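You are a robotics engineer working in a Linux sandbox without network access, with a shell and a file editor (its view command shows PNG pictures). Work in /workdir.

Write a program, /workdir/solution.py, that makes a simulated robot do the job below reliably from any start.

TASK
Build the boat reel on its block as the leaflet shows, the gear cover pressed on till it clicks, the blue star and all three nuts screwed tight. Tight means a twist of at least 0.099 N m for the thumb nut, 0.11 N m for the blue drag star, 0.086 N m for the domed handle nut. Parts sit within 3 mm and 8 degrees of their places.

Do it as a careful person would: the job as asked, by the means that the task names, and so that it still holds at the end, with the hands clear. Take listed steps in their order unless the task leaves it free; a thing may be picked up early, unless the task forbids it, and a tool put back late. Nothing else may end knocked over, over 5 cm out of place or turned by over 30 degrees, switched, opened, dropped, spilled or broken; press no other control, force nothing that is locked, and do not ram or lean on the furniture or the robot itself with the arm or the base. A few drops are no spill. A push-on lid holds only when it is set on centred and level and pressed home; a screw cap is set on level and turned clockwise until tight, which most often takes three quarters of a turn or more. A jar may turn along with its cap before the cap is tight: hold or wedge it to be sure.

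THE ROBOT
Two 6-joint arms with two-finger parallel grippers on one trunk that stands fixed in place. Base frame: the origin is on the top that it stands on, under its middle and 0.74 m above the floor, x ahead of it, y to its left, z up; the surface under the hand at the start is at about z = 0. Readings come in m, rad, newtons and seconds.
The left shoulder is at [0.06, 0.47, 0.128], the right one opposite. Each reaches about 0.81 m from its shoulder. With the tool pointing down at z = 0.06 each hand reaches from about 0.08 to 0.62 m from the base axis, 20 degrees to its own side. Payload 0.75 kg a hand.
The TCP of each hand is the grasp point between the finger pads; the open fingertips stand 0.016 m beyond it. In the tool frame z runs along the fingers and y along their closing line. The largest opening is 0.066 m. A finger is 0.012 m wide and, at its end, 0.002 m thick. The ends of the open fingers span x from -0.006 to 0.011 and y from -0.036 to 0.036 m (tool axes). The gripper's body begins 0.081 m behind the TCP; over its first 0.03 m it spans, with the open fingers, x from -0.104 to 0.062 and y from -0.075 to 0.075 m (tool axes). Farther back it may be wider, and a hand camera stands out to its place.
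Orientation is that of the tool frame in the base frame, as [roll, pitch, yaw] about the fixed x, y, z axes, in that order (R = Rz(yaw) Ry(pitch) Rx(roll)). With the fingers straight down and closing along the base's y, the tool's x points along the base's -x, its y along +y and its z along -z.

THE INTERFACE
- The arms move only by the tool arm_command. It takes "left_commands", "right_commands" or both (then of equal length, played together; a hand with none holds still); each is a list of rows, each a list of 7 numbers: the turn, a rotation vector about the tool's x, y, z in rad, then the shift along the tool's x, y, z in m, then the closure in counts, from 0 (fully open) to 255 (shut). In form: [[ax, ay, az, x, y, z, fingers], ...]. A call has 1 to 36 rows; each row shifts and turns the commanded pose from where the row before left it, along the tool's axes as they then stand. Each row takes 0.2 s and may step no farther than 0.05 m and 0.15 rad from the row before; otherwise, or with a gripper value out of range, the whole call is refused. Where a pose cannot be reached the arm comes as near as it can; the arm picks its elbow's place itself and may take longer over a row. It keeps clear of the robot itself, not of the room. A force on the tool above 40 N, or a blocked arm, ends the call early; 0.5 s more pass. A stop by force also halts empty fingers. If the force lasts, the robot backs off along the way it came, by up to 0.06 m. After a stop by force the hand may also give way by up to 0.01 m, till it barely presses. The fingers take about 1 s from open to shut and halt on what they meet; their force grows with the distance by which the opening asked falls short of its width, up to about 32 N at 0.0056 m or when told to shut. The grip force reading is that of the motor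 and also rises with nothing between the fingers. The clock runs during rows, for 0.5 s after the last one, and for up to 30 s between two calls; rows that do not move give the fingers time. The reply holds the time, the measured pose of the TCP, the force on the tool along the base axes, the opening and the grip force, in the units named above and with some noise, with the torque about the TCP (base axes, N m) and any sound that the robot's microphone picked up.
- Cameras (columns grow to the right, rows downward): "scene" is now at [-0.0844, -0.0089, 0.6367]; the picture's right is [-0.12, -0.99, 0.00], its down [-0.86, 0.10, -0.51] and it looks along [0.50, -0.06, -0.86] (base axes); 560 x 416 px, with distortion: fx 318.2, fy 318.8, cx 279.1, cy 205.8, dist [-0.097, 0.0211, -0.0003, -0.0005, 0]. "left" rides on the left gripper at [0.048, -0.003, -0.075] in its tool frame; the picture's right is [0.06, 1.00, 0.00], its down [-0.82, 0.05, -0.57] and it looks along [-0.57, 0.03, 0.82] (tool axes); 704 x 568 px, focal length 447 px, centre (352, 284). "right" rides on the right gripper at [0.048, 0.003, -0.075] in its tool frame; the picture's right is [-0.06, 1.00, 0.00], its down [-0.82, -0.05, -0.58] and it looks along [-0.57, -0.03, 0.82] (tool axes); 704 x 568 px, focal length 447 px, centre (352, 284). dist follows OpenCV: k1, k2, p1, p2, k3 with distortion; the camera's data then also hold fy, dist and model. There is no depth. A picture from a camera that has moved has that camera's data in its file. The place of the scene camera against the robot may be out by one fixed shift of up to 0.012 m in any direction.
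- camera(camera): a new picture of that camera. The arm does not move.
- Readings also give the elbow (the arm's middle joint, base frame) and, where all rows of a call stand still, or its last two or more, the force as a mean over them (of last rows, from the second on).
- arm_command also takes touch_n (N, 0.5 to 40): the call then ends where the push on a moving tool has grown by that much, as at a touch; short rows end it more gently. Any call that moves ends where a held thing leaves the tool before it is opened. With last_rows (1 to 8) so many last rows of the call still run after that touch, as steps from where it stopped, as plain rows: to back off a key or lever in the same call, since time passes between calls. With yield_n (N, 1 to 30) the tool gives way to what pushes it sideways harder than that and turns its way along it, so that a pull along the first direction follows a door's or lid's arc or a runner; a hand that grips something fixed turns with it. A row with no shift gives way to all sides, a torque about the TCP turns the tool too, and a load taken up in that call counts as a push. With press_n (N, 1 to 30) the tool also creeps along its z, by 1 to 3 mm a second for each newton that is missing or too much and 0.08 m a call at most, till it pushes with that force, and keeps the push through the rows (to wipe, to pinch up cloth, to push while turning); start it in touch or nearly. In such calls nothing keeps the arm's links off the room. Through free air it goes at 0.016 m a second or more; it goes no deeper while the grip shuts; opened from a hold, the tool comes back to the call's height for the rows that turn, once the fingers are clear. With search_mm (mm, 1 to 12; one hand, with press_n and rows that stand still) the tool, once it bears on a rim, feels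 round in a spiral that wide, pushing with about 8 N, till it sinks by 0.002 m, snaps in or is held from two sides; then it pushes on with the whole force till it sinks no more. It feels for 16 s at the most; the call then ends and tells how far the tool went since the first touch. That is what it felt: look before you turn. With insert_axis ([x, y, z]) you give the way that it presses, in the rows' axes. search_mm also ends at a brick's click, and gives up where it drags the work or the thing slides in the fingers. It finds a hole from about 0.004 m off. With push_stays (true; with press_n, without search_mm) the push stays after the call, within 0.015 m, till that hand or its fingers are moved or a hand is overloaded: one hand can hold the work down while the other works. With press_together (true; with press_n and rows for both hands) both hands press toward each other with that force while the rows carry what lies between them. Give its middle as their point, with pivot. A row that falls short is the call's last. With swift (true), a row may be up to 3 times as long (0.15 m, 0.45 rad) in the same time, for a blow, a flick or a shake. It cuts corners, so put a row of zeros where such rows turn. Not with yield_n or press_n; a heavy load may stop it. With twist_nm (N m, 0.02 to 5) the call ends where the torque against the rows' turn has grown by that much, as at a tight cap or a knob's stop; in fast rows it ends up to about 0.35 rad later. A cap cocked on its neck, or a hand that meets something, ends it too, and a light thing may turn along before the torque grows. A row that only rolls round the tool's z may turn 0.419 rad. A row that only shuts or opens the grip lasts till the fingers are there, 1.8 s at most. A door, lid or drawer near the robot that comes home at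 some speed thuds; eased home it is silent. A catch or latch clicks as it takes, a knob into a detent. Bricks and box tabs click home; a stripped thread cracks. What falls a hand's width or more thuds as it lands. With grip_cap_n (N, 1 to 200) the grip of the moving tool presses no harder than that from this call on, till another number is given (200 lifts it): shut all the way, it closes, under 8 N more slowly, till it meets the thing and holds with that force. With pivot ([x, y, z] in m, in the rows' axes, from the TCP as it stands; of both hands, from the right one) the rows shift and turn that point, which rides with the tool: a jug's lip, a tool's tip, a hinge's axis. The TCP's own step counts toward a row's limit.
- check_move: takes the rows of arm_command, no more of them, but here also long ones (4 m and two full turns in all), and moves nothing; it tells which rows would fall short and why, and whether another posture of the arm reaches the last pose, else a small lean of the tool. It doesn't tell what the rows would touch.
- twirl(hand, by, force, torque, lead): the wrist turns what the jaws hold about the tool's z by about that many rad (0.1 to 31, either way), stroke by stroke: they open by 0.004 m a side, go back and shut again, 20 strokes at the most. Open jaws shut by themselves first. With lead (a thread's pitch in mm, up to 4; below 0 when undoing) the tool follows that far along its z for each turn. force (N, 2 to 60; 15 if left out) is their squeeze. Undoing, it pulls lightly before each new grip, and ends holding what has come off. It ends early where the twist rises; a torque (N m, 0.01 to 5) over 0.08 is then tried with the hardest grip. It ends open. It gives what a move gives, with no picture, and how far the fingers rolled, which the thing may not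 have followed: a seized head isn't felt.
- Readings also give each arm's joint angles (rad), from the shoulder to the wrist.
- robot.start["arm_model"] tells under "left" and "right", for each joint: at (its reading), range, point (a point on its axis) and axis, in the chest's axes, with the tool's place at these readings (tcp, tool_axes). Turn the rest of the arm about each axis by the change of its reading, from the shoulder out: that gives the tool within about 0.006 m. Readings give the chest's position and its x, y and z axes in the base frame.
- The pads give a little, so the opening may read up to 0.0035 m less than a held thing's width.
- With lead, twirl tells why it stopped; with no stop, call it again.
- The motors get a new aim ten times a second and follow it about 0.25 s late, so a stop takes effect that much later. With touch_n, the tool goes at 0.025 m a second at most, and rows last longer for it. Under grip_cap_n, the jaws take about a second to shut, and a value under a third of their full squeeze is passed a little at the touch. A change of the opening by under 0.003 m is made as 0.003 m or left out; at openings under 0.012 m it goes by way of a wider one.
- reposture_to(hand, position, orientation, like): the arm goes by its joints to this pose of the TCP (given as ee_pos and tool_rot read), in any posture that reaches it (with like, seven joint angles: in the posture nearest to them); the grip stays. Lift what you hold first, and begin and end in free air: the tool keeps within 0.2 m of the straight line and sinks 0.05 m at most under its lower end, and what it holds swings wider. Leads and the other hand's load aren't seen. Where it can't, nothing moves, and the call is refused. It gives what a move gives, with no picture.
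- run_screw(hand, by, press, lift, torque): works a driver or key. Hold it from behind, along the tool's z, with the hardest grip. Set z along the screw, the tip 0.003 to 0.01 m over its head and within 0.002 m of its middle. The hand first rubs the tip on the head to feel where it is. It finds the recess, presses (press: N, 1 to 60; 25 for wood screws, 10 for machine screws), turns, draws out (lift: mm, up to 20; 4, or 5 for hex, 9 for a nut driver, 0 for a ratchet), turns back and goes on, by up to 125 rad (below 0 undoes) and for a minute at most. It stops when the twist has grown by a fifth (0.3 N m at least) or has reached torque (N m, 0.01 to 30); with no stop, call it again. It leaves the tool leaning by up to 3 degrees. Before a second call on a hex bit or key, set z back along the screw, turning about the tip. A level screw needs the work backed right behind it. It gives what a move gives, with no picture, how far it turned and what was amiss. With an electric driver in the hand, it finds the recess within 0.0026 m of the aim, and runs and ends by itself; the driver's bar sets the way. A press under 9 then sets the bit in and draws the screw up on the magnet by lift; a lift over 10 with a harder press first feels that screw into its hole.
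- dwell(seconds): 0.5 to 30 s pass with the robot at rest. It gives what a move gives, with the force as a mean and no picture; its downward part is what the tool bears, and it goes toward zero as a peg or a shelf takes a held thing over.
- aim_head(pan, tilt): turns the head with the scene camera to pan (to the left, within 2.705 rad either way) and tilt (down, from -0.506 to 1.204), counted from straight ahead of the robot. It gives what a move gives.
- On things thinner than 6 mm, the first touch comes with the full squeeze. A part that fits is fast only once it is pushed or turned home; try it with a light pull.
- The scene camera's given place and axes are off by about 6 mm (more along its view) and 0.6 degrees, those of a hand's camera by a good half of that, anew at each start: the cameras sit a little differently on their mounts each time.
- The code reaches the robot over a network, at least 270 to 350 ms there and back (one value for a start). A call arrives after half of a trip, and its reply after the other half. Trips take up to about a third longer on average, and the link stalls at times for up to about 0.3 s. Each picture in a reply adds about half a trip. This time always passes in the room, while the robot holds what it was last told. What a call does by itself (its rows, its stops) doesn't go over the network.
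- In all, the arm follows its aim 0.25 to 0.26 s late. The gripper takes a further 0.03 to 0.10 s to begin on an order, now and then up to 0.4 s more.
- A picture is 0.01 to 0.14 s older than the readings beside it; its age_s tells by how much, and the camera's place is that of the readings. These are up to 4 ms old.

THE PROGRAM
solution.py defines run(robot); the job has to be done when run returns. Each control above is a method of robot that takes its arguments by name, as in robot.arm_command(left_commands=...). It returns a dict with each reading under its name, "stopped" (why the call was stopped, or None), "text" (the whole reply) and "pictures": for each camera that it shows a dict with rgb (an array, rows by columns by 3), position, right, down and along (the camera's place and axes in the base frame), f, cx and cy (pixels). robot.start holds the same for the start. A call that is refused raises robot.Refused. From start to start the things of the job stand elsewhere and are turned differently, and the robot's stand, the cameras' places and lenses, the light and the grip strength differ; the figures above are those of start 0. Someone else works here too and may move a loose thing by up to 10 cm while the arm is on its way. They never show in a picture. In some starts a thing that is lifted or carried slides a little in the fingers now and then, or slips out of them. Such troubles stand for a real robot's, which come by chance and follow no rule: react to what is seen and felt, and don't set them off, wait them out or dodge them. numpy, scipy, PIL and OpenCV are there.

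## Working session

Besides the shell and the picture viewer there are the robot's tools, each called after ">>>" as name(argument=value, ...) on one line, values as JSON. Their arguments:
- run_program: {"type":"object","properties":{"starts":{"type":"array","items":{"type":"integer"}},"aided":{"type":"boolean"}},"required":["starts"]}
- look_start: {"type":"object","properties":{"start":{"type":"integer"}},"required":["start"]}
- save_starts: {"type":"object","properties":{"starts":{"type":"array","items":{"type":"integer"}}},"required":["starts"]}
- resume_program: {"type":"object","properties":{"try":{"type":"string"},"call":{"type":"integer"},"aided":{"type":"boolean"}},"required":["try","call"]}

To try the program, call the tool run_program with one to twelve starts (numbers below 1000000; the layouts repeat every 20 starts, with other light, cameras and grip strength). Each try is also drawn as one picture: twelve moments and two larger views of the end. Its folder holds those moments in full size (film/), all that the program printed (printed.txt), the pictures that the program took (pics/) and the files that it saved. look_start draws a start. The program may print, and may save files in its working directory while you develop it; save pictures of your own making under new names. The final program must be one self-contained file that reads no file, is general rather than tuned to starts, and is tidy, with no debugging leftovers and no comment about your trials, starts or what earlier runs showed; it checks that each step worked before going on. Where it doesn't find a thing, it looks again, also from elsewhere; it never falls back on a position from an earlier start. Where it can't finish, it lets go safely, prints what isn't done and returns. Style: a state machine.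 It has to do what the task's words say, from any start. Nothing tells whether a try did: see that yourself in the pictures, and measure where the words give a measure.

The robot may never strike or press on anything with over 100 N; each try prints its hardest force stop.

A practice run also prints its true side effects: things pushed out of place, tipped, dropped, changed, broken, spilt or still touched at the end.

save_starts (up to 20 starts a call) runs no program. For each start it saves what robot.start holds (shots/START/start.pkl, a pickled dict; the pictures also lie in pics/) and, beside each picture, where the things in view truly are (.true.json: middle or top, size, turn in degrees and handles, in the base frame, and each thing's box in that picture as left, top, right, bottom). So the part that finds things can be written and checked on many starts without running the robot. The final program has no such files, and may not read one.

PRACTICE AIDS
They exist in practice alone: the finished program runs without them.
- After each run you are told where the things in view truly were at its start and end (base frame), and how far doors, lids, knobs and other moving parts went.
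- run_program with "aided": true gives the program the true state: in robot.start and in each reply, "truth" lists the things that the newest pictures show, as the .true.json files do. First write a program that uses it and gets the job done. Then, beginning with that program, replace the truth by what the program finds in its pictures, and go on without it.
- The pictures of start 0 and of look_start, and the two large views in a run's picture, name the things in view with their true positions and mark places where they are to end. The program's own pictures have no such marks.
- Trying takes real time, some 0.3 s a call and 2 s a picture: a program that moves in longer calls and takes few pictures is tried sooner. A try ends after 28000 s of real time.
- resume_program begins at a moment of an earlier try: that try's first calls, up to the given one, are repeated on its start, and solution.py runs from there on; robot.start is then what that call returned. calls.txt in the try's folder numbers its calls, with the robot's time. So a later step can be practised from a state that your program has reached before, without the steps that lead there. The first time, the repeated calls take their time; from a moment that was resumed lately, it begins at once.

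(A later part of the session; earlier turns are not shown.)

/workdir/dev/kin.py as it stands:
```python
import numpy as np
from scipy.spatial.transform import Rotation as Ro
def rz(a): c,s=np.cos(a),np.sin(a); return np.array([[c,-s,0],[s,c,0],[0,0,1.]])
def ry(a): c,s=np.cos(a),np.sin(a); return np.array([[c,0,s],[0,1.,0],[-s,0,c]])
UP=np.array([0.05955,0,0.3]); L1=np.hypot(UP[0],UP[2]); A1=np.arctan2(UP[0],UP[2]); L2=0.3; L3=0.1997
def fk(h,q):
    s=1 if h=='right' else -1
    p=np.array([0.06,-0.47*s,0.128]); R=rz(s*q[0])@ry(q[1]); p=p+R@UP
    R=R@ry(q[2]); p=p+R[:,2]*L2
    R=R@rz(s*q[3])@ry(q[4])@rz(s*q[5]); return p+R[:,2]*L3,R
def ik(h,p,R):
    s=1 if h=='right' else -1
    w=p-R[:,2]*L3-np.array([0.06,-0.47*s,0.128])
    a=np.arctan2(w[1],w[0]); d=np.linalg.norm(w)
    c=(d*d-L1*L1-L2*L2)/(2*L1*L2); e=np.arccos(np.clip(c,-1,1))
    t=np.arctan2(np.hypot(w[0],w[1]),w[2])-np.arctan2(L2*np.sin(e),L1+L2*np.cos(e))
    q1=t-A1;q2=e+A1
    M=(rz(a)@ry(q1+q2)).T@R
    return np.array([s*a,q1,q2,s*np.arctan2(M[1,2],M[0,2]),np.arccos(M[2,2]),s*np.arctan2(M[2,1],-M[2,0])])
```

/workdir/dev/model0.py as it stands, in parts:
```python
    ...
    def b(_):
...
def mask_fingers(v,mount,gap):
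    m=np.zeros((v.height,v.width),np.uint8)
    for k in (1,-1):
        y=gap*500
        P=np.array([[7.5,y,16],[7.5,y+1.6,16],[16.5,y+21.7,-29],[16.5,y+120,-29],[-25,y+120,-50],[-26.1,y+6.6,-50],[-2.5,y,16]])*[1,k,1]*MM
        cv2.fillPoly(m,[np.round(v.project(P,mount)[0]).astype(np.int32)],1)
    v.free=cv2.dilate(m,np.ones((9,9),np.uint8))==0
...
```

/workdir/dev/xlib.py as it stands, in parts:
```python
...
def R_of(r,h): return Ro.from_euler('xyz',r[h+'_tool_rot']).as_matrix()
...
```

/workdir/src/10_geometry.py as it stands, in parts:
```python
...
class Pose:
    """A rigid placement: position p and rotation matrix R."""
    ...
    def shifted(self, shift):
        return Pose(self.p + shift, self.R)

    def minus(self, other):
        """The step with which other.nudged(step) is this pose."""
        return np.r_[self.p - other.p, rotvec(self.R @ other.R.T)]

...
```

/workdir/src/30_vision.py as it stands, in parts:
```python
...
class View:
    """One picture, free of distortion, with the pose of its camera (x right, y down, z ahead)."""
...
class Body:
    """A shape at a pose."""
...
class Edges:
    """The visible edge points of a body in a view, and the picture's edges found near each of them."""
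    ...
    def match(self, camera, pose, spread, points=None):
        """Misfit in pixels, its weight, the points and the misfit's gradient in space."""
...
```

View /workdir/start0/pics/000_scene.png

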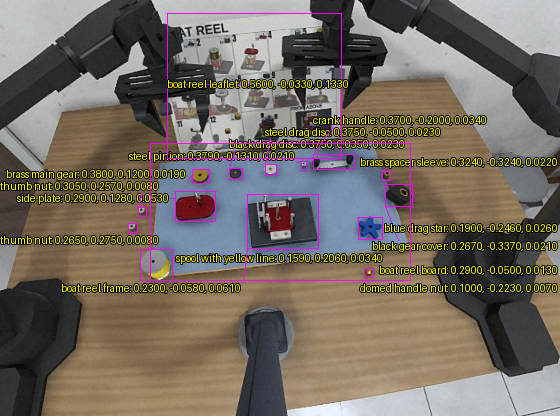

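```bash
cd /workdir; cat tools/truth.py tools/mont.py; cat shots/0/pics/*scene.true.json | head -c 5000; ls /tmp/*.pkl; python tools/mont.py pics/m.png 3 0.8 0 runs/004_start3/pics/{079,084,089,100,109,114}_*.png
```

```text
import json
def things(s):
    out=[]
    for c in ('scene','left','right'):
        for t in json.load(open(f'/workdir/shots/{s}/pics/000_{c}.true.json'))['things']:
            if not any(o['name']==t['name'] and o['centre']==t['centre'] for o in out): out.append(t)
    return out
import sys
from PIL import Image, ImageDraw
# mont.py out cols scale rot files...
out,cols,sc,rot=sys.argv[1],int(sys.argv[2]),float(sys.argv[3]),int(sys.argv[4]); fs=sys.argv[5:]
ims=[]
for f in fs:
    im=Image.open(f).convert('RGB')
    if rot: im=im.rotate(rot)
    im=im.resize((int(im.width*sc),int(im.height*sc)),Image.LANCZOS)
    ImageDraw.Draw(im).text((3,3),'/'.join(f.split('/')[-3:]),fill=(255,255,0)); ims.append(im)
w=max(i.width for i in ims);h=max(i.height for i in ims)
W=Image.new('RGB',(w*cols,h*((len(ims)+cols-1)//cols)))
for k,i in enumerate(ims): W.paste(i,((k%cols)*w,(k//cols)*h))
W.save(out)
{"time_s": 0.0, "things": [{"name": "spool with yellow line", "centre": [0.159, 0.206, 0.034], "size": [0.049, 0.049, 0.04], "yaw": 8.0, "tilt": 0, "foot_top_z": [0.014, 0.054], "box": [140, 249, 172, 280]}, {"name": "side plate", "centre": [0.29, 0.128, 0.053], "size": [0.086, 0.057, 0.064], "yaw": -90.0, "tilt": 0, "foot_top_z": [0.021, 0.085], "box": [175, 191, 215, 221]}, {"name": "steel pinion", "centre": [0.379, -0.131, 0.021], "size": [0.013, 0.013, 0.013], "yaw": 68.0, "tilt": 0, "foot_top_z": [0.014, 0.027], "box": [301, 161, 306, 170]}, {"name": "brass main gear", "centre": [0.38, 0.12, 0.019], "size": [0.036, 0.036, 0.009], "yaw": -90.0, "tilt": 0, "foot_top_z":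 [0.014, 0.023], "box": [192, 169, 209, 183]}, {"name": "black drag disc", "centre": [0.375, 0.035, 0.023], "size": [0.03, 0.03, 0.004], "yaw": -90.0, "tilt": 0, "foot_top_z": [0.021, 0.025], "box": [229, 168, 242, 179]}, {"name": "steel drag disc", "centre": [0.375, -0.05, 0.023], "size": [0.03, 0.03, 0.004], "yaw": -90.0, "tilt": 0, "foot_top_z": [0.021, 0.025], "box": [265, 164, 276, 175]}, {"name": "brass spacer sleeve", "centre": [0.324, -0.324, 0.022], "size": [0.014, 0.014, 0.016], "yaw": -74.0, "tilt": 0, "foot_top_z": [0.014, 0.03], "box": [382, 171, 390, 180]}, {"name": "crank handle", "centre": [0.37, -0.2, 0.034], "size": [0.098, 0.017, 0.026], "yaw": -90.0, "tilt": 0, "foot_top_z": [0.021, 0.048], "box": [313, 154, 354, 169]}, {"name": "thumb nut", "centre": [0.305, 0.257, 0.008], "size": [0.016, 0.016, 0.015], "yaw": -80.0, "tilt": 0, "foot_top_z": [0.0, 0.015], "box": [138, 207, 146, 216]}, {"name": "thumb nut", "centre": [0.265, 0.275, 0.008], "size": [0.016, 0.016, 0.015], "yaw": -56.0, "tilt": 0, "foot_top_z": [0.0, 0.015], "box": [128, 223, 137, 232]}, {"name": "black gear cover", "centre": [0.267, -0.337, 0.021], "size": [0.06, 0.047, 0.022], "yaw": -90.0, "tilt": 22, "foot_top_z": [0.0, 0.042], "box": [385, 184, 412, 206]}, {"name": "blue drag star", "centre": [0.19, -0.246, 0.026], "size": [0.049, 0.051, 0.009], "yaw": -90.0, "tilt": 0, "foot_top_z": [0.021, 0.03], "box": [358, 217, 382, 239]}, {"name": "domed handle nut", "centre": [0.1, -0.223, 0.007], "size": [0.016, 0.016, 0.014], "yaw": -4.0, "tilt": 0, "foot_top_z": [0.0, 0.014], "box": [364, 268, 373, 277]}, {"name": "boat reel frame", "centre": [0.23, -0.058, 0.061], "size": [0.14, 0.104, 0.093], "yaw": -90.0, "tilt": 0, "foot_top_z": [0.014, 0.107], "box": [247, 194, 318, 248]}, {"name": "boat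 reel board", "centre": [0.29, -0.05, 0.013], "size": [0.55, 0.3, 0.025], "yaw": -90.0, "tilt": 0, "foot_top_z": [0.0, 0.025], "box": [150, 143, 410, 280]}, {"name": "boat reel leaflet", "centre": [0.56, -0.033, 0.133], "size": [0.42, 0.193, 0.265], "yaw": -88.0, "tilt": 0, "foot_top_z": [0.0, 0.265], "box": [167, 13, 341, 158]}]}/tmp/d1.pkl
/tmp/d2.pkl
/tmp/d3.pkl
```

View /workdir/pics/m.png

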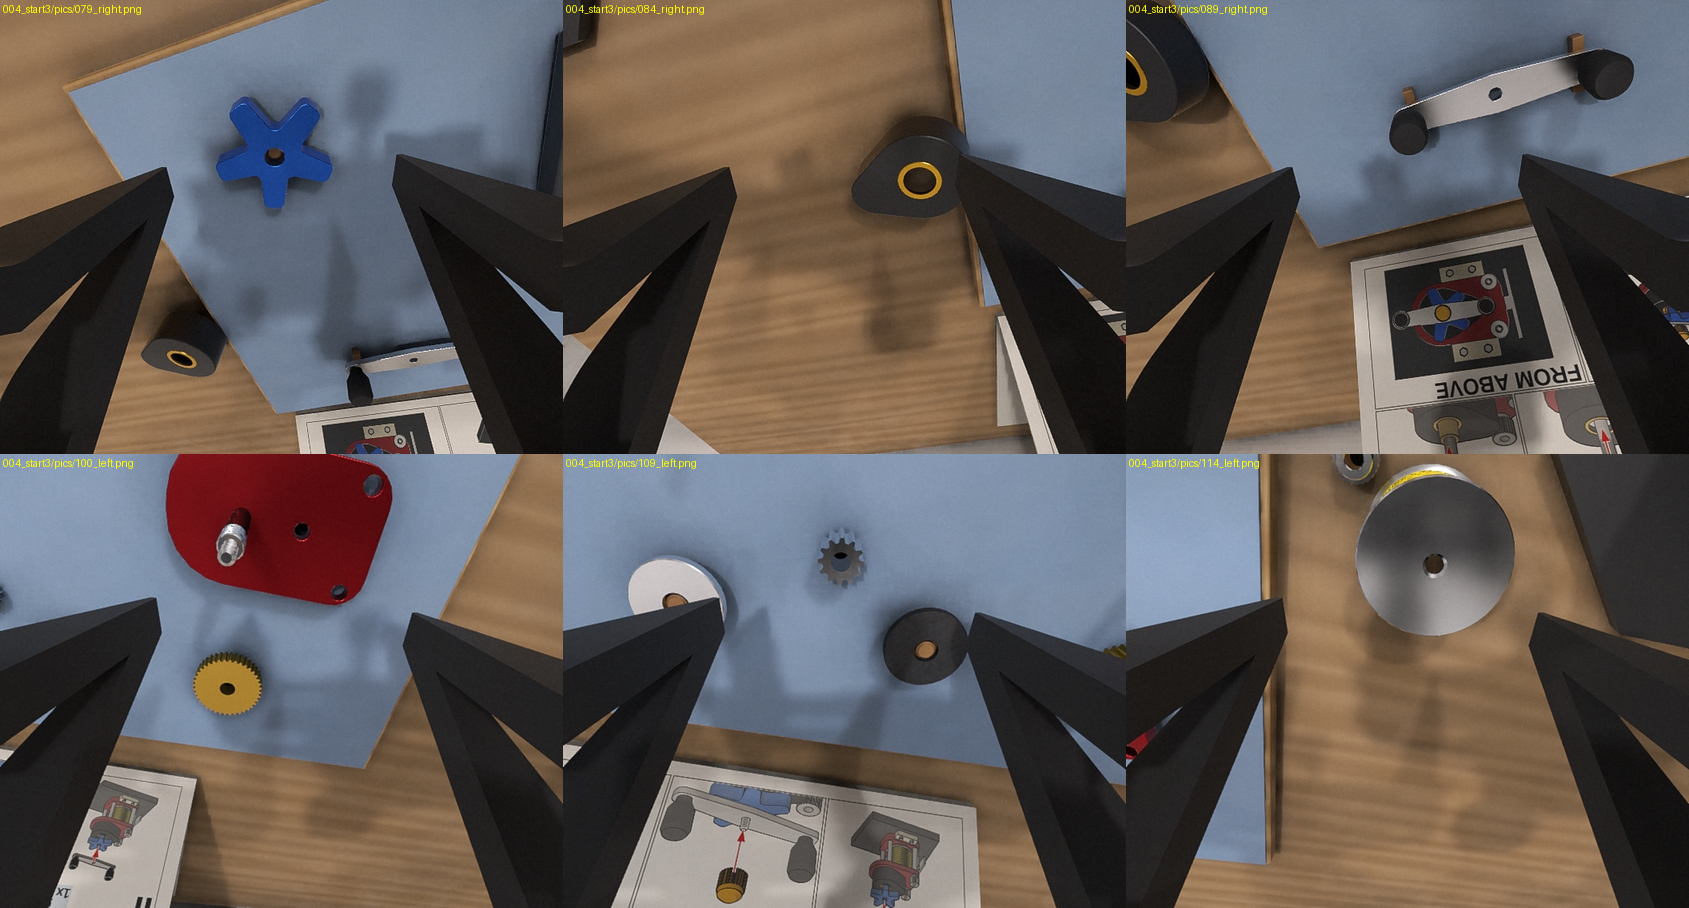

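```bash
cd /workdir; cat dev/fit1.py; cp /tmp/d?.pkl dev/; cat > dev/fit3.py <<'EOF'
import sys; sys.path.insert(0,'/workdir/dev')
from model0 import *
import kin
from scipy.optimize import least_squares
data=pickle.load(open('/workdir/dev/d1.pkl','rb')); geo,poses,pp=pickle.load(open('/workdir/dev/d3.pkl','rb'))
scene=[(board,Pose()),(frame,Pose([-0.06,0,0])),(plate,Pose(pp)),(gear,Pose([.09,.17,.014])),(disc,Pose([.085,.085,.021])),(disc,Pose([.085,0,.021]))]
groups={}
for i,(d,p) in enumerate(zip(data,poses)):
    v=View(d['pic']); M=Pose(*d['M2']); mask_fingers(v,M,d['r'][d['h']+'_finger_gap']); v.pose=Pose(*p)
    bodies=[Body(b[0](geo),b[1]) for b in scene]
    H=np.zeros((6,6)); a=b=0
    for bd in bodies:
        e=Edges(v,bd,bodies,3)
        if not len(e.points): continue
        m,w,X,G=e.match(v.pose,bd.pose,1); J=np.c_[G,np.cross(X-v.pose.p,G)]; H+=J.T@(J*w[:,None]); a+=w.sum(); b+=e.weights.sum()
    q=np.delete(d['r'][d['h']+'_joint angles'],2)
    if b>60 and a/b>0.5: groups.setdefault((d['run'],d['h']),[]).append((i,q,v.pose.shifted(d['B']),M,np.linalg.inv(H+np.eye(6)*1e-3),d['r']))
pickle.dump({k:[(i,q,(c.p,c.R),(M.p,M.R),C,r) for i,q,c,M,C,r in g] for k,g in groups.items()},open('/workdir/dev/d4.pkl','wb'))
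def pred(h,q,x,M):
    flex=np.zeros(6); 
    T=Pose(*kin.fk(h,q+x[:6]+flex))
    return Pose(x[6:9],rot(x[9:12]))*T*Pose(x[12:15],rot(x[15:18]))*M
for name,sig in (('joints',[.1]*6+[1e-6]*12),('joints+base',[.1]*6+[.003]*3+[.005]*3+[1e-6]*6),('joints+tool',[.1]*6+[1e-6]*6+[.003]*3+[.03]*3),('all',[.1]*6+[.003]*3+[.005]*3+[.003]*3+[.03]*3)):
  sig=np.array(sig)
  for (run,h),g in groups.items():
    def res(z):
        x=z*sig; out=[z]
        for i,q,c,M,C,r in g:
            L=np.linalg.cholesky(np.linalg.inv(C+np.diag([.0005**2]*3+[.003**2]*3)))
            out.append(L.T@c.minus(pred(h,q,x,M)))
        return np.concatenate(out)
    s=least_squares(res,np.zeros(18),loss='soft_l1'); x=s.x*sig
    E=np.array([(c*M.inv()).minus(pred(h,q,x,M)*M.inv()) for i,q,c,M,C,r in g])*([1e3]*3+[1/DEG]*3)
    print(name,run[:3],h,len(g),'cost %.0f'%s.cost,'dq',x[:6]/DEG,'base',x[6:9]*1e3,x[9:12]/DEG,'tool',x[12:15]*1e3,x[15:]/DEG,'rms',np.sqrt((E**2).mean(0)))
    if name=='all' and run[:3]=='007':
        for (i,q,*_),e in zip(g,E): print('   ',i,q,e)
EOF
python dev/fit3.py
```

```text
import sys; sys.path.insert(0,'/workdir/dev')
from model0 import *
data=[]
for run,B in (('007_start2',(0.29,0,0)),('004_start3',(0.24,0,0))):
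    L=pickle.load(open(f'runs/{run}/log.pkl','rb'))
    for h in ('left','right'):
        P=[(l[3][h],l[4],h) for l in L if l[0]=='camera' and l[1]['camera']==h]
        M=calib_mount(P[-8:])
        if run=='004_start3' and h=='right': P=P[3:]
        if run=='007_start2': P=P[:-5]
        for pic,r,_ in P:
            v=View(pic); mask_fingers(v,M,r[h+'_finger_gap']); v.pose=(toolpose(r,h)*M).shifted(-np.array(B)); p0=v.pose
            v.pose=coarse(v,np.array([.008]*3+[3*DEG]*3))
            data.append(dict(run=run,h=h,r=r,M=M,B=B,pic=pic,pose=(v.pose.p,v.pose.R),M2=(M.p,M.R)))
            print(run,h,((v.pose*M.inv()).minus(p0*M.inv()))*([1e3]*3+[1/DEG]*3))
for d in data: del d['M']
pickle.dump(data,open('/tmp/d1.pkl','wb'))
joints 007 left 13 cost 49 dq [-1.41  0.28  0.06  1.31  2.2  -2.16] base [0. 0. 0.] [-0.  0. -0.] tool [ 0.  0. -0.] [ 0. -0. -0.] rms [1.17 1.08 0.48 0.18 0.24 0.13]
joints 007 right 14 cost 65 dq [ 3.01  1.57 -1.41 -8.1   0.18  2.06] base [0. 0. 0.] [-0. -0.  0.] tool [ 0.  0. -0.] [-0.  0. -0.] rms [1.63 1.1  1.31 0.21 0.17 0.14]
joints 004 left 2 cost 6 dq [-0.81 -0.09  0.06  0.84  1.01  7.55] base [ 0. -0. -0.] [-0.  0. -0.] tool [-0. -0.  0.] [-0.  0. -0.] rms [0.58 0.19 0.82 0.32 0.08 0.31]
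joints 004 right 7 cost 45 dq [ 0.57  0.54 -0.45 -1.02 -0.19  0.32] base [-0. -0. -0.] [ 0. -0. -0.] tool [ 0. -0.  0.] [-0.  0.  0.] rms [0.54 1.74 2.3  0.14 0.59 0.37]
joints+base 007 left 13 cost 24 dq [-0.63  0.    0.61  1.6   2.01 -1.13] base [ 7.56  2.22 -0.21] [ 0.02 -0.24 -0.25] tool [0. 0. 0.] [ 0. -0. -0.] rms [0.46 0.56 0.37 0.18 0.16 0.11]
joints+base 007 right 14 cost 26 dq [ 2.51  0.56  0.62 -7.81 -0.75  1.62] base [-0.25  6.17  0.91] [-0.05 -0.33  0.01] tool [ 0. -0. -0.] [-0.  0.  0.] rms [0.42 0.66 0.44 0.17 0.18 0.1 ]
joints+base 004 left 2 cost 4 dq [-0.58 -0.52  0.31  0.7   1.32  8.02] base [ 1.92 -0.65 -1.44] [-0.1   0.09 -0.14] tool [-0. -0.  0.] [-0.  0. -0.] rms [0.26 0.34 0.22 0.37 0.08 0.34]
joints+base 004 right 7 cost 34 dq [ 0.84  2.89 -4.03 -0.94  0.98  0.52] base [ -0.   -11.29   1.36] [-0.1  -0.06 -0.03] tool [-0. -0. -0.] [-0.  0.  0.] rms [0.95 0.21 0.69 0.14 0.59 0.36]
joints+tool 007 left 13 cost 34 dq [-1.4   0.35  0.05  1.28  2.17 -1.92] base [0. 0. 0.] [-0.  0. -0.] tool [ 0.43  0.86 -0.59] [0.16 0.   0.16] rms [0.74 0.94 0.52 0.14 0.17 0.14]
joints+tool 007 right 14 cost 57 dq [ 3.04  1.62 -1.3  -8.14  0.02  1.93] base [0. 0. 0.] [-0. -0.  0.] tool [ 0.84  0.51 -0.89] [-0.12  0.12  0.17] rms [1.51 0.86 1.3  0.2  0.09 0.14]
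joints+tool 004 left 2 cost 4 dq [-0.45 -0.65  0.69  0.52  0.2   7.65] base [ 0.  0. -0.] [-0.  0. -0.] tool [-1.64  0.46  1.12] [-0.67  0.62 -0.42] rms [0.34 0.43 0.16 0.37 0.07 0.35]
joints+tool 004 right 7 cost 37 dq [ 0.63  0.53 -0.77 -1.14  0.15  0.39] base [ 0. -0. -0.] [ 0. -0. -0.] tool [ 0.47 -0.41  1.83] [-0.23  0.08  0.03] rms [0.33 1.57 2.41 0.14 0.58 0.37]
all 007 left 13 cost 17 dq [-0.69 -0.09  0.69  1.64  1.97 -1.08] base [7.69 2.19 0.32] [ 0.14 -0.3  -0.25] tool [0.44 0.01 1.2 ] [0.17 0.01 0.1 ] rms [0.27 0.46 0.33 0.14 0.11 0.12]
    0 [ 1.14  0.15  1.48 -0.    1.51  1.14] [ 0.17 -0.57 -0.14 -0.09  0.04 -0.13]
    1 [ 1.24  0.43  1.23 -0.    1.49  1.24] [-0.4  -0.53 -0.25  0.03  0.08 -0.16]
    2 [ 1.23  0.42  1.26 -0.01  1.47  0.43] [ 0.22  0.61  0.39  0.07 -0.04 -0.17]
    3 [ 1.21  0.42  1.26 -0.01  1.47 -0.36] [-0.08  0.72  0.19  0.1  -0.02  0.08]
    5 [ 1.19  0.47  1.16 -0.01  1.51 -1.95] [ 0.67 -0.47 -0.19  0.18 -0.16 -0.05]
    6 [ 1.2   0.5   1.1  -0.01  1.53 -2.69] [ 0.09  0.18 -0.45  0.06 -0.23  0.02]
    7 [ 1.24  0.5   1.14 -0.    1.52  2.03] [-0.3   0.5  -0.27  0.08  0.06  0.23]
    8 [ 1.23  0.51  1.1  -0.01  1.53  2.63] [-0.05  0.26  0.22 -0.02  0.07 -0.01]
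    9 [ 0.98 -0.03  2.14  0.43  0.66 -0.89] [-0.25 -0.48  0.14 -0.33  0.1   0.14]
    10 [ 1.15  0.05  1.77  0.07  1.16 -0.44] [-0.05  0.47  0.49 -0.23  0.04  0.1 ]
    12 [ 1.01 -0.12  1.65 -0.    1.62 -0.19] [ 0.2  -0.29 -0.19 -0.07  0.06 -0.08]
    13 [ 0.79  0.07  1.57  0.    1.5  -1.21] [ 0.04 -0.18  0.72 -0.06 -0.19 -0.03]
    14 [ 1.27 -0.05  1.88 -0.    1.31  0.47] [ 0.26 -0.31 -0.03 -0.02 -0.09  0.06]
all 007 right 14 cost 18 dq [ 2.51  0.53  0.6  -7.8  -0.74  1.5 ] base [-0.14  6.21  0.82] [-0.09 -0.37  0.02] tool [0.63 0.08 0.51] [-0.15  0.11  0.13] rms [0.3  0.38 0.37 0.15 0.1  0.11]
    15 [ 1.14  0.15  1.47 -0.    1.52  1.13] [-0.21  0.79 -0.11  0.02 -0.06 -0.01]
    16 [ 1.24  0.43  1.22 -0.    1.49  1.24] [ 0.6   0.33  0.2   0.01 -0.12 -0.11]
    17 [ 1.23  0.43  1.26 -0.01  1.47  0.44] [ 0.39 -0.43  0.01 -0.12 -0.02  0.  ]
    18 [ 1.21  0.42  1.26 -0.01  1.47 -0.36] [ 0.59 -0.52 -0.33 -0.24  0.04  0.06]
    19 [ 1.19  0.43  1.22 -0.01  1.49 -1.21] [-0.13  0.04  0.06 -0.06 -0.08 -0.15]
    20 [ 1.19  0.47  1.15 -0.01  1.51 -1.95] [-0.03 -0.14 -0.1   0.12  0.02  0.1 ]
    21 [ 1.2   0.5   1.1  -0.01  1.53 -2.69] [-0.11  0.17  0.27  0.24 -0.17  0.13]
    22 [ 1.24  0.51  1.13 -0.01  1.52  2.04] [ 0.04 -0.37 -0.24 -0.1  -0.03 -0.14]
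    23 [ 1.23  0.51  1.1  -0.01  1.53  2.62] [-0.25  0.44  0.24  0.   -0.06 -0.23]
    25 [ 1.15  0.05  1.76  0.08  1.16 -0.45] [-0.06 -0.33 -0.91  0.05  0.16 -0.03]
    26 [ 0.84  0.56  1.13  0.38  1.53 -1.79] [-0.43  0.57 -0.12  0.4   0.2   0.01]
    27 [ 1.01 -0.13  1.65  0.    1.62 -0.19] [-0.09  0.18  0.19  0.08  0.03  0.18]
    28 [ 0.79  0.07  1.57  0.    1.49 -1.21] [-0.19 -0.07  0.85 -0.06  0.    0.02]
    29 [ 1.27 -0.06  1.88 -0.01  1.3   0.47] [-0.18 -0.03  0.04 -0.04  0.06  0.05]
all 004 left 2 cost 4 dq [-0.51 -0.62  0.43  0.84  0.62  7.55] base [ 0.95  0.52 -0.88] [-0.08  0.06 -0.06] tool [-1.04  0.38  0.86] [-0.69  0.2  -0.42] rms [0.27 0.4  0.13 0.37 0.07 0.34]
all 004 right 7 cost 25 dq [ 1.04  3.06 -4.35 -1.09  1.18  0.76] base [  0.7  -12.04   0.93] [-0.06 -0.02  0.03] tool [ 0.04 -0.79 -0.29] [-0.22  0.08  0.07] rms [0.71 0.47 0.7  0.14 0.58 0.37]
```

```bash
cd /workdir; cat > /tmp/t.py <<'EOF'
import sys; sys.path.insert(0,'/workdir/dev')
from lib import *
import kin
s=pickle.load(open('shots/0/start.pkl','rb'))
print(s.keys())
for j in s['arm_model']['right']['joints'] if 'joints' in s['arm_model']['right'] else s['arm_model']['right'].items(): print(j)
from xlib import R_of
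# stiffness from force readings
np.set_printoptions(precision=4,suppress=True)
for run in ('007_start2','004_start3','005_start19'):
  L=pickle.load(open(f'runs/{run}/log.pkl','rb'))
  st=pickle.load(open(f"shots/{run.split('start')[1]}/start.pkl",'rb'))
  for h in ('left','right'):
    p=np.array(st[h+'_ee_pos']);R=R_of(st,h);E=[];T=[]
    for l in L:
        if l[0]=='arm_command' and h+'_commands' in l[1]:
            if 'out of reach' in l[2]['text']: break
            for r in l[1][h+'_commands']: p=p+R@r[3:6]; R=R@rot(r[:3])
            r=l[2]; q=np.delete(r[h+'_joint angles'],2)
            q2=kin.ik(h,np.array(r[h+'_ee_pos']),R_of(r,h))
            e=kin.ik(h,p,R)-q2
            J=np.array([Pose(*kin.fk(h,q+1e-5*np.eye(6)[k])).minus(Pose(*kin.fk(h,q)))/1e-5 for k in range(6)])
            E.append(e);T.append(J@np.r_[r[h+'_ft_force'],r[h+'_moment']])
    E=np.array(E);T=np.array(T)
    if len(E)<8: continue
    print(run,h,len(E),'q diff',q-q2)
    for k in range(6):
        A=np.c_[T[:,k],np.ones(len(T))]; c=np.linalg.lstsq(A,E[:,k],rcond=None)[0]
        print('  ',k,'kp %.1f off %.4f resid %.4f'%(1/c[0],c[1],np.std(A@c-E[:,k])),'e pct',np.percentile(E[:,k],[10,30,70,90]),'tau',np.percentile(T[:,k],[10,90]))
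print(r['right_ee_pos'],r['right_tool_rot'],r['right_joint angles'])
EOF
python /tmp/t.py
```

```text
dict_keys(['stopped', 'text', 't', 'left_ee_pos', 'left_tool_rot', 'left_ft_force', 'left_moment', 'left_finger_gap', 'left_finger_force', 'left_joint angles', 'left_elbow', 'right_ee_pos', 'right_tool_rot', 'right_ft_force', 'right_moment', 'right_finger_gap', 'right_finger_force', 'right_joint angles', 'right_elbow', 'chest position', 'chest axes', 'head pan, tilt', 'pictures', 'arm_model'])
('at', [0.89204, 0.2344, 0.0, 1.11893, 0.00035, 1.80223, 0.88593])
('range', [[-3.05433, 3.05433], [-1.81514, 1.22173], [0.0, 0.0], [0.03491, 3.10669], [-3.05433, 3.05433], [-1.8326, 2.19911], [-3.05433, 3.05433]])
('point', [[0.06, -0.47, -0.048], [0.06, -0.47, 0.0], [0.06, -0.47, 0.0], [0.1401, -0.3707, 0.278], [0.2627, -0.2187, 0.3212], [0.324, -0.1427, 0.3428], [0.3231, -0.1438, 0.238]])
('axis', [[0.0, 0.0, 1.0], [-0.7784, 0.6278, 0.0], [0.0, 0.0, 0.0], [-0.7784, 0.6278, 0.0], [0.613, 0.76, 0.2159], [-0.7784, 0.6277, 0.0004], [-0.009, -0.0106, -0.9999]])
('slides', [False, False, False, False, False, False, False])
('tcp', [0.3223, -0.1448, 0.143])
('tool_axes', [[-1.0, -0.0053, 0.0083], [-0.0054, 0.9999, -0.0105], [-0.0082, -0.0105, -0.9999]])
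007_start2 left 30 q diff [-0.0016  0.0004  0.     -0.0007  0.0007 -0.0014]
   0 kp -319.5 off -0.0030 resid 0.0032 e pct [-0.0062 -0.0048 -0.0017  0.0013] tau [-0.3161  0.2472]
   1 kp 626.5 off 0.0021 resid 0.0107 e pct [-0.0154 -0.0026  0.0086  0.0136] tau [-1.06    1.5706]
   2 kp -463.6 off -0.0061 resid 0.0077 e pct [-0.0216 -0.0102 -0.0004  0.0034] tau [-3.7478  4.3551]
   3 kp 80.7 off 0.0038 resid 0.0055 e pct [-0.0042  0.0027  0.0068  0.0082] tau [-0.0935  0.2196]
   4 kp 1213.1 off 0.0026 resid 0.0070 e pct [-0.0037 -0.001   0.0042  0.0149] tau [-2.4834  2.9348]
   5 kp 51.2 off -0.0034 resid 0.0045 e pct [-0.0087 -0.0063 -0.001   0.0022] tau [-0.0319  0.0202]
007_start2 right 30 q diff [-0.0004 -0.0008 -0.0002  0.0002 -0.0006  0.0004]
   0 kp 973.5 off -0.0009 resid 0.0045 e pct [-0.0047 -0.0035 -0.0002  0.0025] tau [-0.4126  0.333 ]
   1 kp -3010.7 off 0.0023 resid 0.0104 e pct [-0.0145  0.0005  0.0092  0.0114] tau [-0.992   1.2219]
   2 kp -521.6 off -0.0036 resid 0.0059 e pct [-0.0149 -0.0081  0.0004  0.0059] tau [-3.576   3.8354]
   3 kp 147.9 off 0.0034 resid 0.0052 e pct [-0.0053  0.0036  0.0064  0.0085] tau [-0.1084  0.1924]
   4 kp 784.0 off 0.0018 resid 0.0049 e pct [-0.0041 -0.0004  0.0042  0.0095] tau [-2.3537  2.5902]
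   5 kp -27.7 off -0.0033 resid 0.0055 e pct [-0.0093 -0.0065 -0.      0.0027] tau [-0.0514  0.0326]
004_start3 left 13 q diff [-0.0006  0.0026 -0.0009 -0.0002  0.0006  0.0003]
   0 kp -308.6 off -0.0035 resid 0.0044 e pct [-0.0098 -0.0036 -0.0014  0.0015] tau [-0.1213  0.1337]
   1 kp -188.2 off -0.0034 resid 0.0072 e pct [-0.0196 -0.0063  0.0019  0.0039] tau [-1.7072  2.386 ]
   2 kp -300.2 off 0.0011 resid 0.0048 e pct [-0.0116 -0.0073  0.009   0.0099] tau [-1.7838  3.8916]
   3 kp 200.3 off 0.0084 resid 0.0011 e pct [0.0073 0.0081 0.0098 0.0103] tau [-0.1101  0.2061]
   4 kp -821.0 off -0.0036 resid 0.0064 e pct [-0.0097 -0.0084 -0.0002  0.0058] tau [-0.6058  2.4573]
   5 kp -10.8 off -0.0020 resid 0.0052 e pct [-0.0116 -0.0066 -0.0007  0.0041] tau [-0.0179  0.0578]
004_start3 right 48 q diff [ 0.0001  0.0003 -0.001   0.      0.0015 -0.0006]
   0 kp -643.2 off -0.0043 resid 0.0025 e pct [-0.007  -0.0062 -0.0027 -0.0005] tau [-0.3047  0.3924]
   1 kp 452.0 off -0.0116 resid 0.0079 e pct [-0.0214 -0.0174 -0.0034 -0.0019] tau [-0.6443  1.5043]
   2 kp -516.4 off -0.0019 resid 0.0032 e pct [-0.0108 -0.0088  0.0006  0.0053] tau [-2.8659  4.2408]
   3 kp -328.1 off 0.0154 resid 0.0024 e pct [0.015  0.0152 0.0169 0.017 ] tau [-0.1819  0.1716]
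   4 kp 953.7 off -0.0016 resid 0.0031 e pct [-0.0064 -0.0029  0.0006  0.0033] tau [-1.7326  2.1605]
   5 kp -15.1 off -0.0071 resid 0.0026 e pct [-0.0096 -0.0086 -0.0035 -0.0019] tau [-0.0473  0.0162]Traceback (most recent call last):
  File "/tmp/t.py", line 11, in <module>
    L=pickle.load(open(f'runs/{run}/log.pkl','rb'))
                  ~~~~^^^^^^^^^^^^^^^^^^^^^^^^^^^^
FileNotFoundError: [Errno 2] No such file or directory: 'runs/005_start19/log.pkl'
```

```bash
cd /workdir; cat > /tmp/t.py <<'EOF'
import sys; sys.path.insert(0,'/workdir/dev')
from lib import *
import kin
from xlib import R_of
np.set_printoptions(precision=3,suppress=True)
for run in ('007_start2','004_start3','006_start3'):
  try: L=pickle.load(open(f'runs/{run}/log.pkl','rb'))
  except: continue
  st=pickle.load(open(f"shots/{run.split('start')[1]}/start.pkl",'rb'))
  for h in ('left','right'):
    p=np.array(st[h+'_ee_pos']);R=R_of(st,h);E=[];F=[];JJ=[]
    for l in L:
        if l[0]=='arm_command' and h+'_commands' in l[1]:
            if 'out of reach' in l[2]['text']: break
            for r in l[1][h+'_commands']: p=p+R@r[3:6]; R=R@rot(r[:3])
            r=l[2]; q=np.delete(r[h+'_joint angles'],2)
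            q2=kin.ik(h,np.array(r[h+'_ee_pos']),R_of(r,h))
            e=kin.ik(h,p,R)-q2
            J=np.array([Pose(*kin.fk(h,q+1e-5*np.eye(6)[k])).minus(Pose(*kin.fk(h,q)))/1e-5 for k in range(6)])
            E.append(e);F.append(np.r_[r[h+'_ft_force'],r[h+'_moment']]);JJ.append(J)
    E=np.array(E);F=np.array(F);JJ=np.array(JJ)
    if len(E)<20: continue
    for name,M,rows in (('full',np.linalg.inv(JJ),slice(0,3)),('fullM',np.linalg.inv(JJ),slice(3,6)),('pos',np.linalg.pinv(JJ[:,:,:3]),slice(0,3))):
        A=np.concatenate([M*E[:,None,:],M],2)
        A=(A[:,rows] if name!='pos' else A).reshape(-1,12); y=F[:,rows].ravel()
        c=np.linalg.lstsq(A,y,rcond=None)[0]
        print(run,h,name,len(E),'kp',c[:6],'resid',(A@c-y).reshape(-1,3).std(0),'of',F[:,rows].std(0))
    if run=='007_start2' and h=='right':
        for e,f in zip(E,F): print(e,f)
EOF
python /tmp/t.py
```

```text
007_start2 left full 30 kp [ -21.293 -196.594  -47.707   28.256   34.225  -14.883] resid [2.441 5.13  3.032] of [ 4.874 10.074  3.709]
007_start2 left fullM 30 kp [ 18.776  -5.825  -0.471 -12.675  -7.676  -0.881] resid [0.172 0.114 0.03 ] of [0.208 0.145 0.03 ]
007_start2 left pos 30 kp [ -48.004 -138.782 -413.652   -5.772 -299.996    0.   ] resid [2.925 6.052 3.84 ] of [ 4.874 10.074  3.709]
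007_start2 right full 30 kp [  -4.587 -167.048  -56.23   540.674   -8.969    7.122] resid [2.759 4.704 2.547] of [4.386 9.116 3.327]
007_start2 right fullM 30 kp [  7.76   -5.739  -7.714  -2.691 -10.61   -2.275] resid [0.177 0.104 0.034] of [0.229 0.135 0.043]
007_start2 right pos 30 kp [ -68.899 -119.56  -421.299 -101.95  -179.485   -0.   ] resid [3.622 5.549 3.126] of [4.386 9.116 3.327]
[ 0.018 -0.001 -0.012 -0.012  0.015  0.013] [ 6.9  -0.2   3.3  -0.09 -0.15 -0.03]
[ 0.004  0.011 -0.013  0.001  0.006  0.005] [-4.3  -7.6  -4.3   0.32 -0.01  0.01]
[-0.002  0.007 -0.007  0.005 -0.004  0.002] [ -4.   -11.3   -3.3   -0.12   0.2    0.01]
[-0.006 -0.021  0.004  0.005 -0.001 -0.013] [ 6.   16.4   1.5  -0.28  0.21 -0.02]
[-0.003 -0.016  0.001  0.005 -0.001 -0.006] [ 2.5   6.6  -0.9  -0.25  0.21 -0.02]
[-0.004  0.007 -0.007  0.008  0.004 -0.01 ] [ -5.1  -12.6   -3.3    0.14  -0.12  -0.02]
[-0.003  0.006 -0.005  0.006  0.004 -0.004] [ -6.   -13.    -3.7    0.25  -0.1    0.01]
[-0.     0.01  -0.013  0.006  0.007 -0.009] [ -5.4  -14.2   -2.6    0.14  -0.05  -0.04]
[ 0.     0.006 -0.01   0.006  0.007 -0.002] [ -4.   -14.    -4.1    0.33   0.     0.07]
[-0.001  0.002 -0.001  0.007  0.001  0.002] [ -4.1  -12.1   -3.4    0.3    0.01   0.  ]
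[ 0.001 -0.026  0.012  0.005 -0.009  0.003] [ 5.6  17.1   1.4  -0.25  0.2  -0.01]
[-0.003  0.002 -0.006  0.006  0.001  0.003] [ 0.3  -1.2   1.2  -0.32  0.04  0.02]
[-0.005 -0.014  0.002  0.005 -0.001 -0.012] [ 6.   12.1   0.7  -0.21  0.25 -0.05]
[-0.001 -0.009  0.006  0.011 -0.005 -0.002] [ 6.5   8.1  -1.5  -0.16  0.04  0.14]
[ 0.001  0.013 -0.012 -0.     0.004 -0.   ] [-4.4  -8.9  -4.    0.27  0.03  0.04]
[-0.001 -0.01   0.006  0.008 -0.008 -0.009] [ 5.5  10.9   1.4  -0.12 -0.01 -0.03]
[-0.003  0.013 -0.021 -0.     0.011 -0.008] [ -7.2  -12.8   -3.7    0.27  -0.05   0.  ]
[0.001 0.006 0.006 0.009 0.002 0.   ] [ 0.    1.1   4.2  -0.24  0.09  0.09]
[ 0.002 -0.002 -0.015 -0.002  0.009  0.005] [ 1.6   1.8  -5.7   0.32 -0.04  0.07]
[-0.002  0.001 -0.007 -0.001  0.003 -0.004] [ 6.7   8.2   4.4  -0.17  0.22  0.02]
[-0.     0.011 -0.016 -0.005  0.011 -0.009] [-6.8  -6.7  -5.8   0.12 -0.27  0.02]
[ 0.001  0.008 -0.004 -0.005  0.002 -0.004] [ 2.    1.4   4.1  -0.24  0.09 -0.04]
[-0.004 -0.005  0.     0.005  0.001 -0.005] [ 3.   11.1   3.2  -0.26  0.01 -0.03]
[-0.005  0.012  0.005  0.005 -0.003 -0.004] [ 0.2   0.7   4.8  -0.25  0.01  0.04]
[-0.005  0.011  0.     0.007  0.001 -0.005] [ 0.8  -0.3   3.9  -0.29  0.19  0.  ]
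[-0.005  0.01   0.     0.006 -0.    -0.005] [-1.8  -2.1   0.5   0.15 -0.13  0.  ]
[-0.004  0.01   0.     0.007 -0.    -0.004] [ 0.5   0.    2.2  -0.04  0.17 -0.01]
[-0.005  0.009 -0.001  0.007  0.001 -0.007] [-2.3  -4.4  -0.6   0.18 -0.15  0.05]
[-0.005  0.007 -0.     0.009 -0.002 -0.008] [-0.3  -4.3  -0.1   0.17  0.03 -0.03]
[ 0.006  0.007 -0.016 -0.007  0.005  0.002] [ 1.2   0.6  -5.    0.23 -0.19 -0.03]
004_start3 right full 48 kp [ -32.353 -187.088 -163.241 -375.59   -15.314    4.726] resid [1.28  2.361 1.428] of [4.113 8.561 3.25 ]
004_start3 right fullM 48 kp [ -0.563 -11.026  -7.942 -15.792 -33.008  -1.283] resid [0.095 0.065 0.025] of [0.226 0.12  0.038]
004_start3 right pos 48 kp [ -40.984 -116.768 -655.828 -119.803 -271.021   -0.   ] resid [1.73  3.564 2.007] of [4.113 8.561 3.25 ]
```

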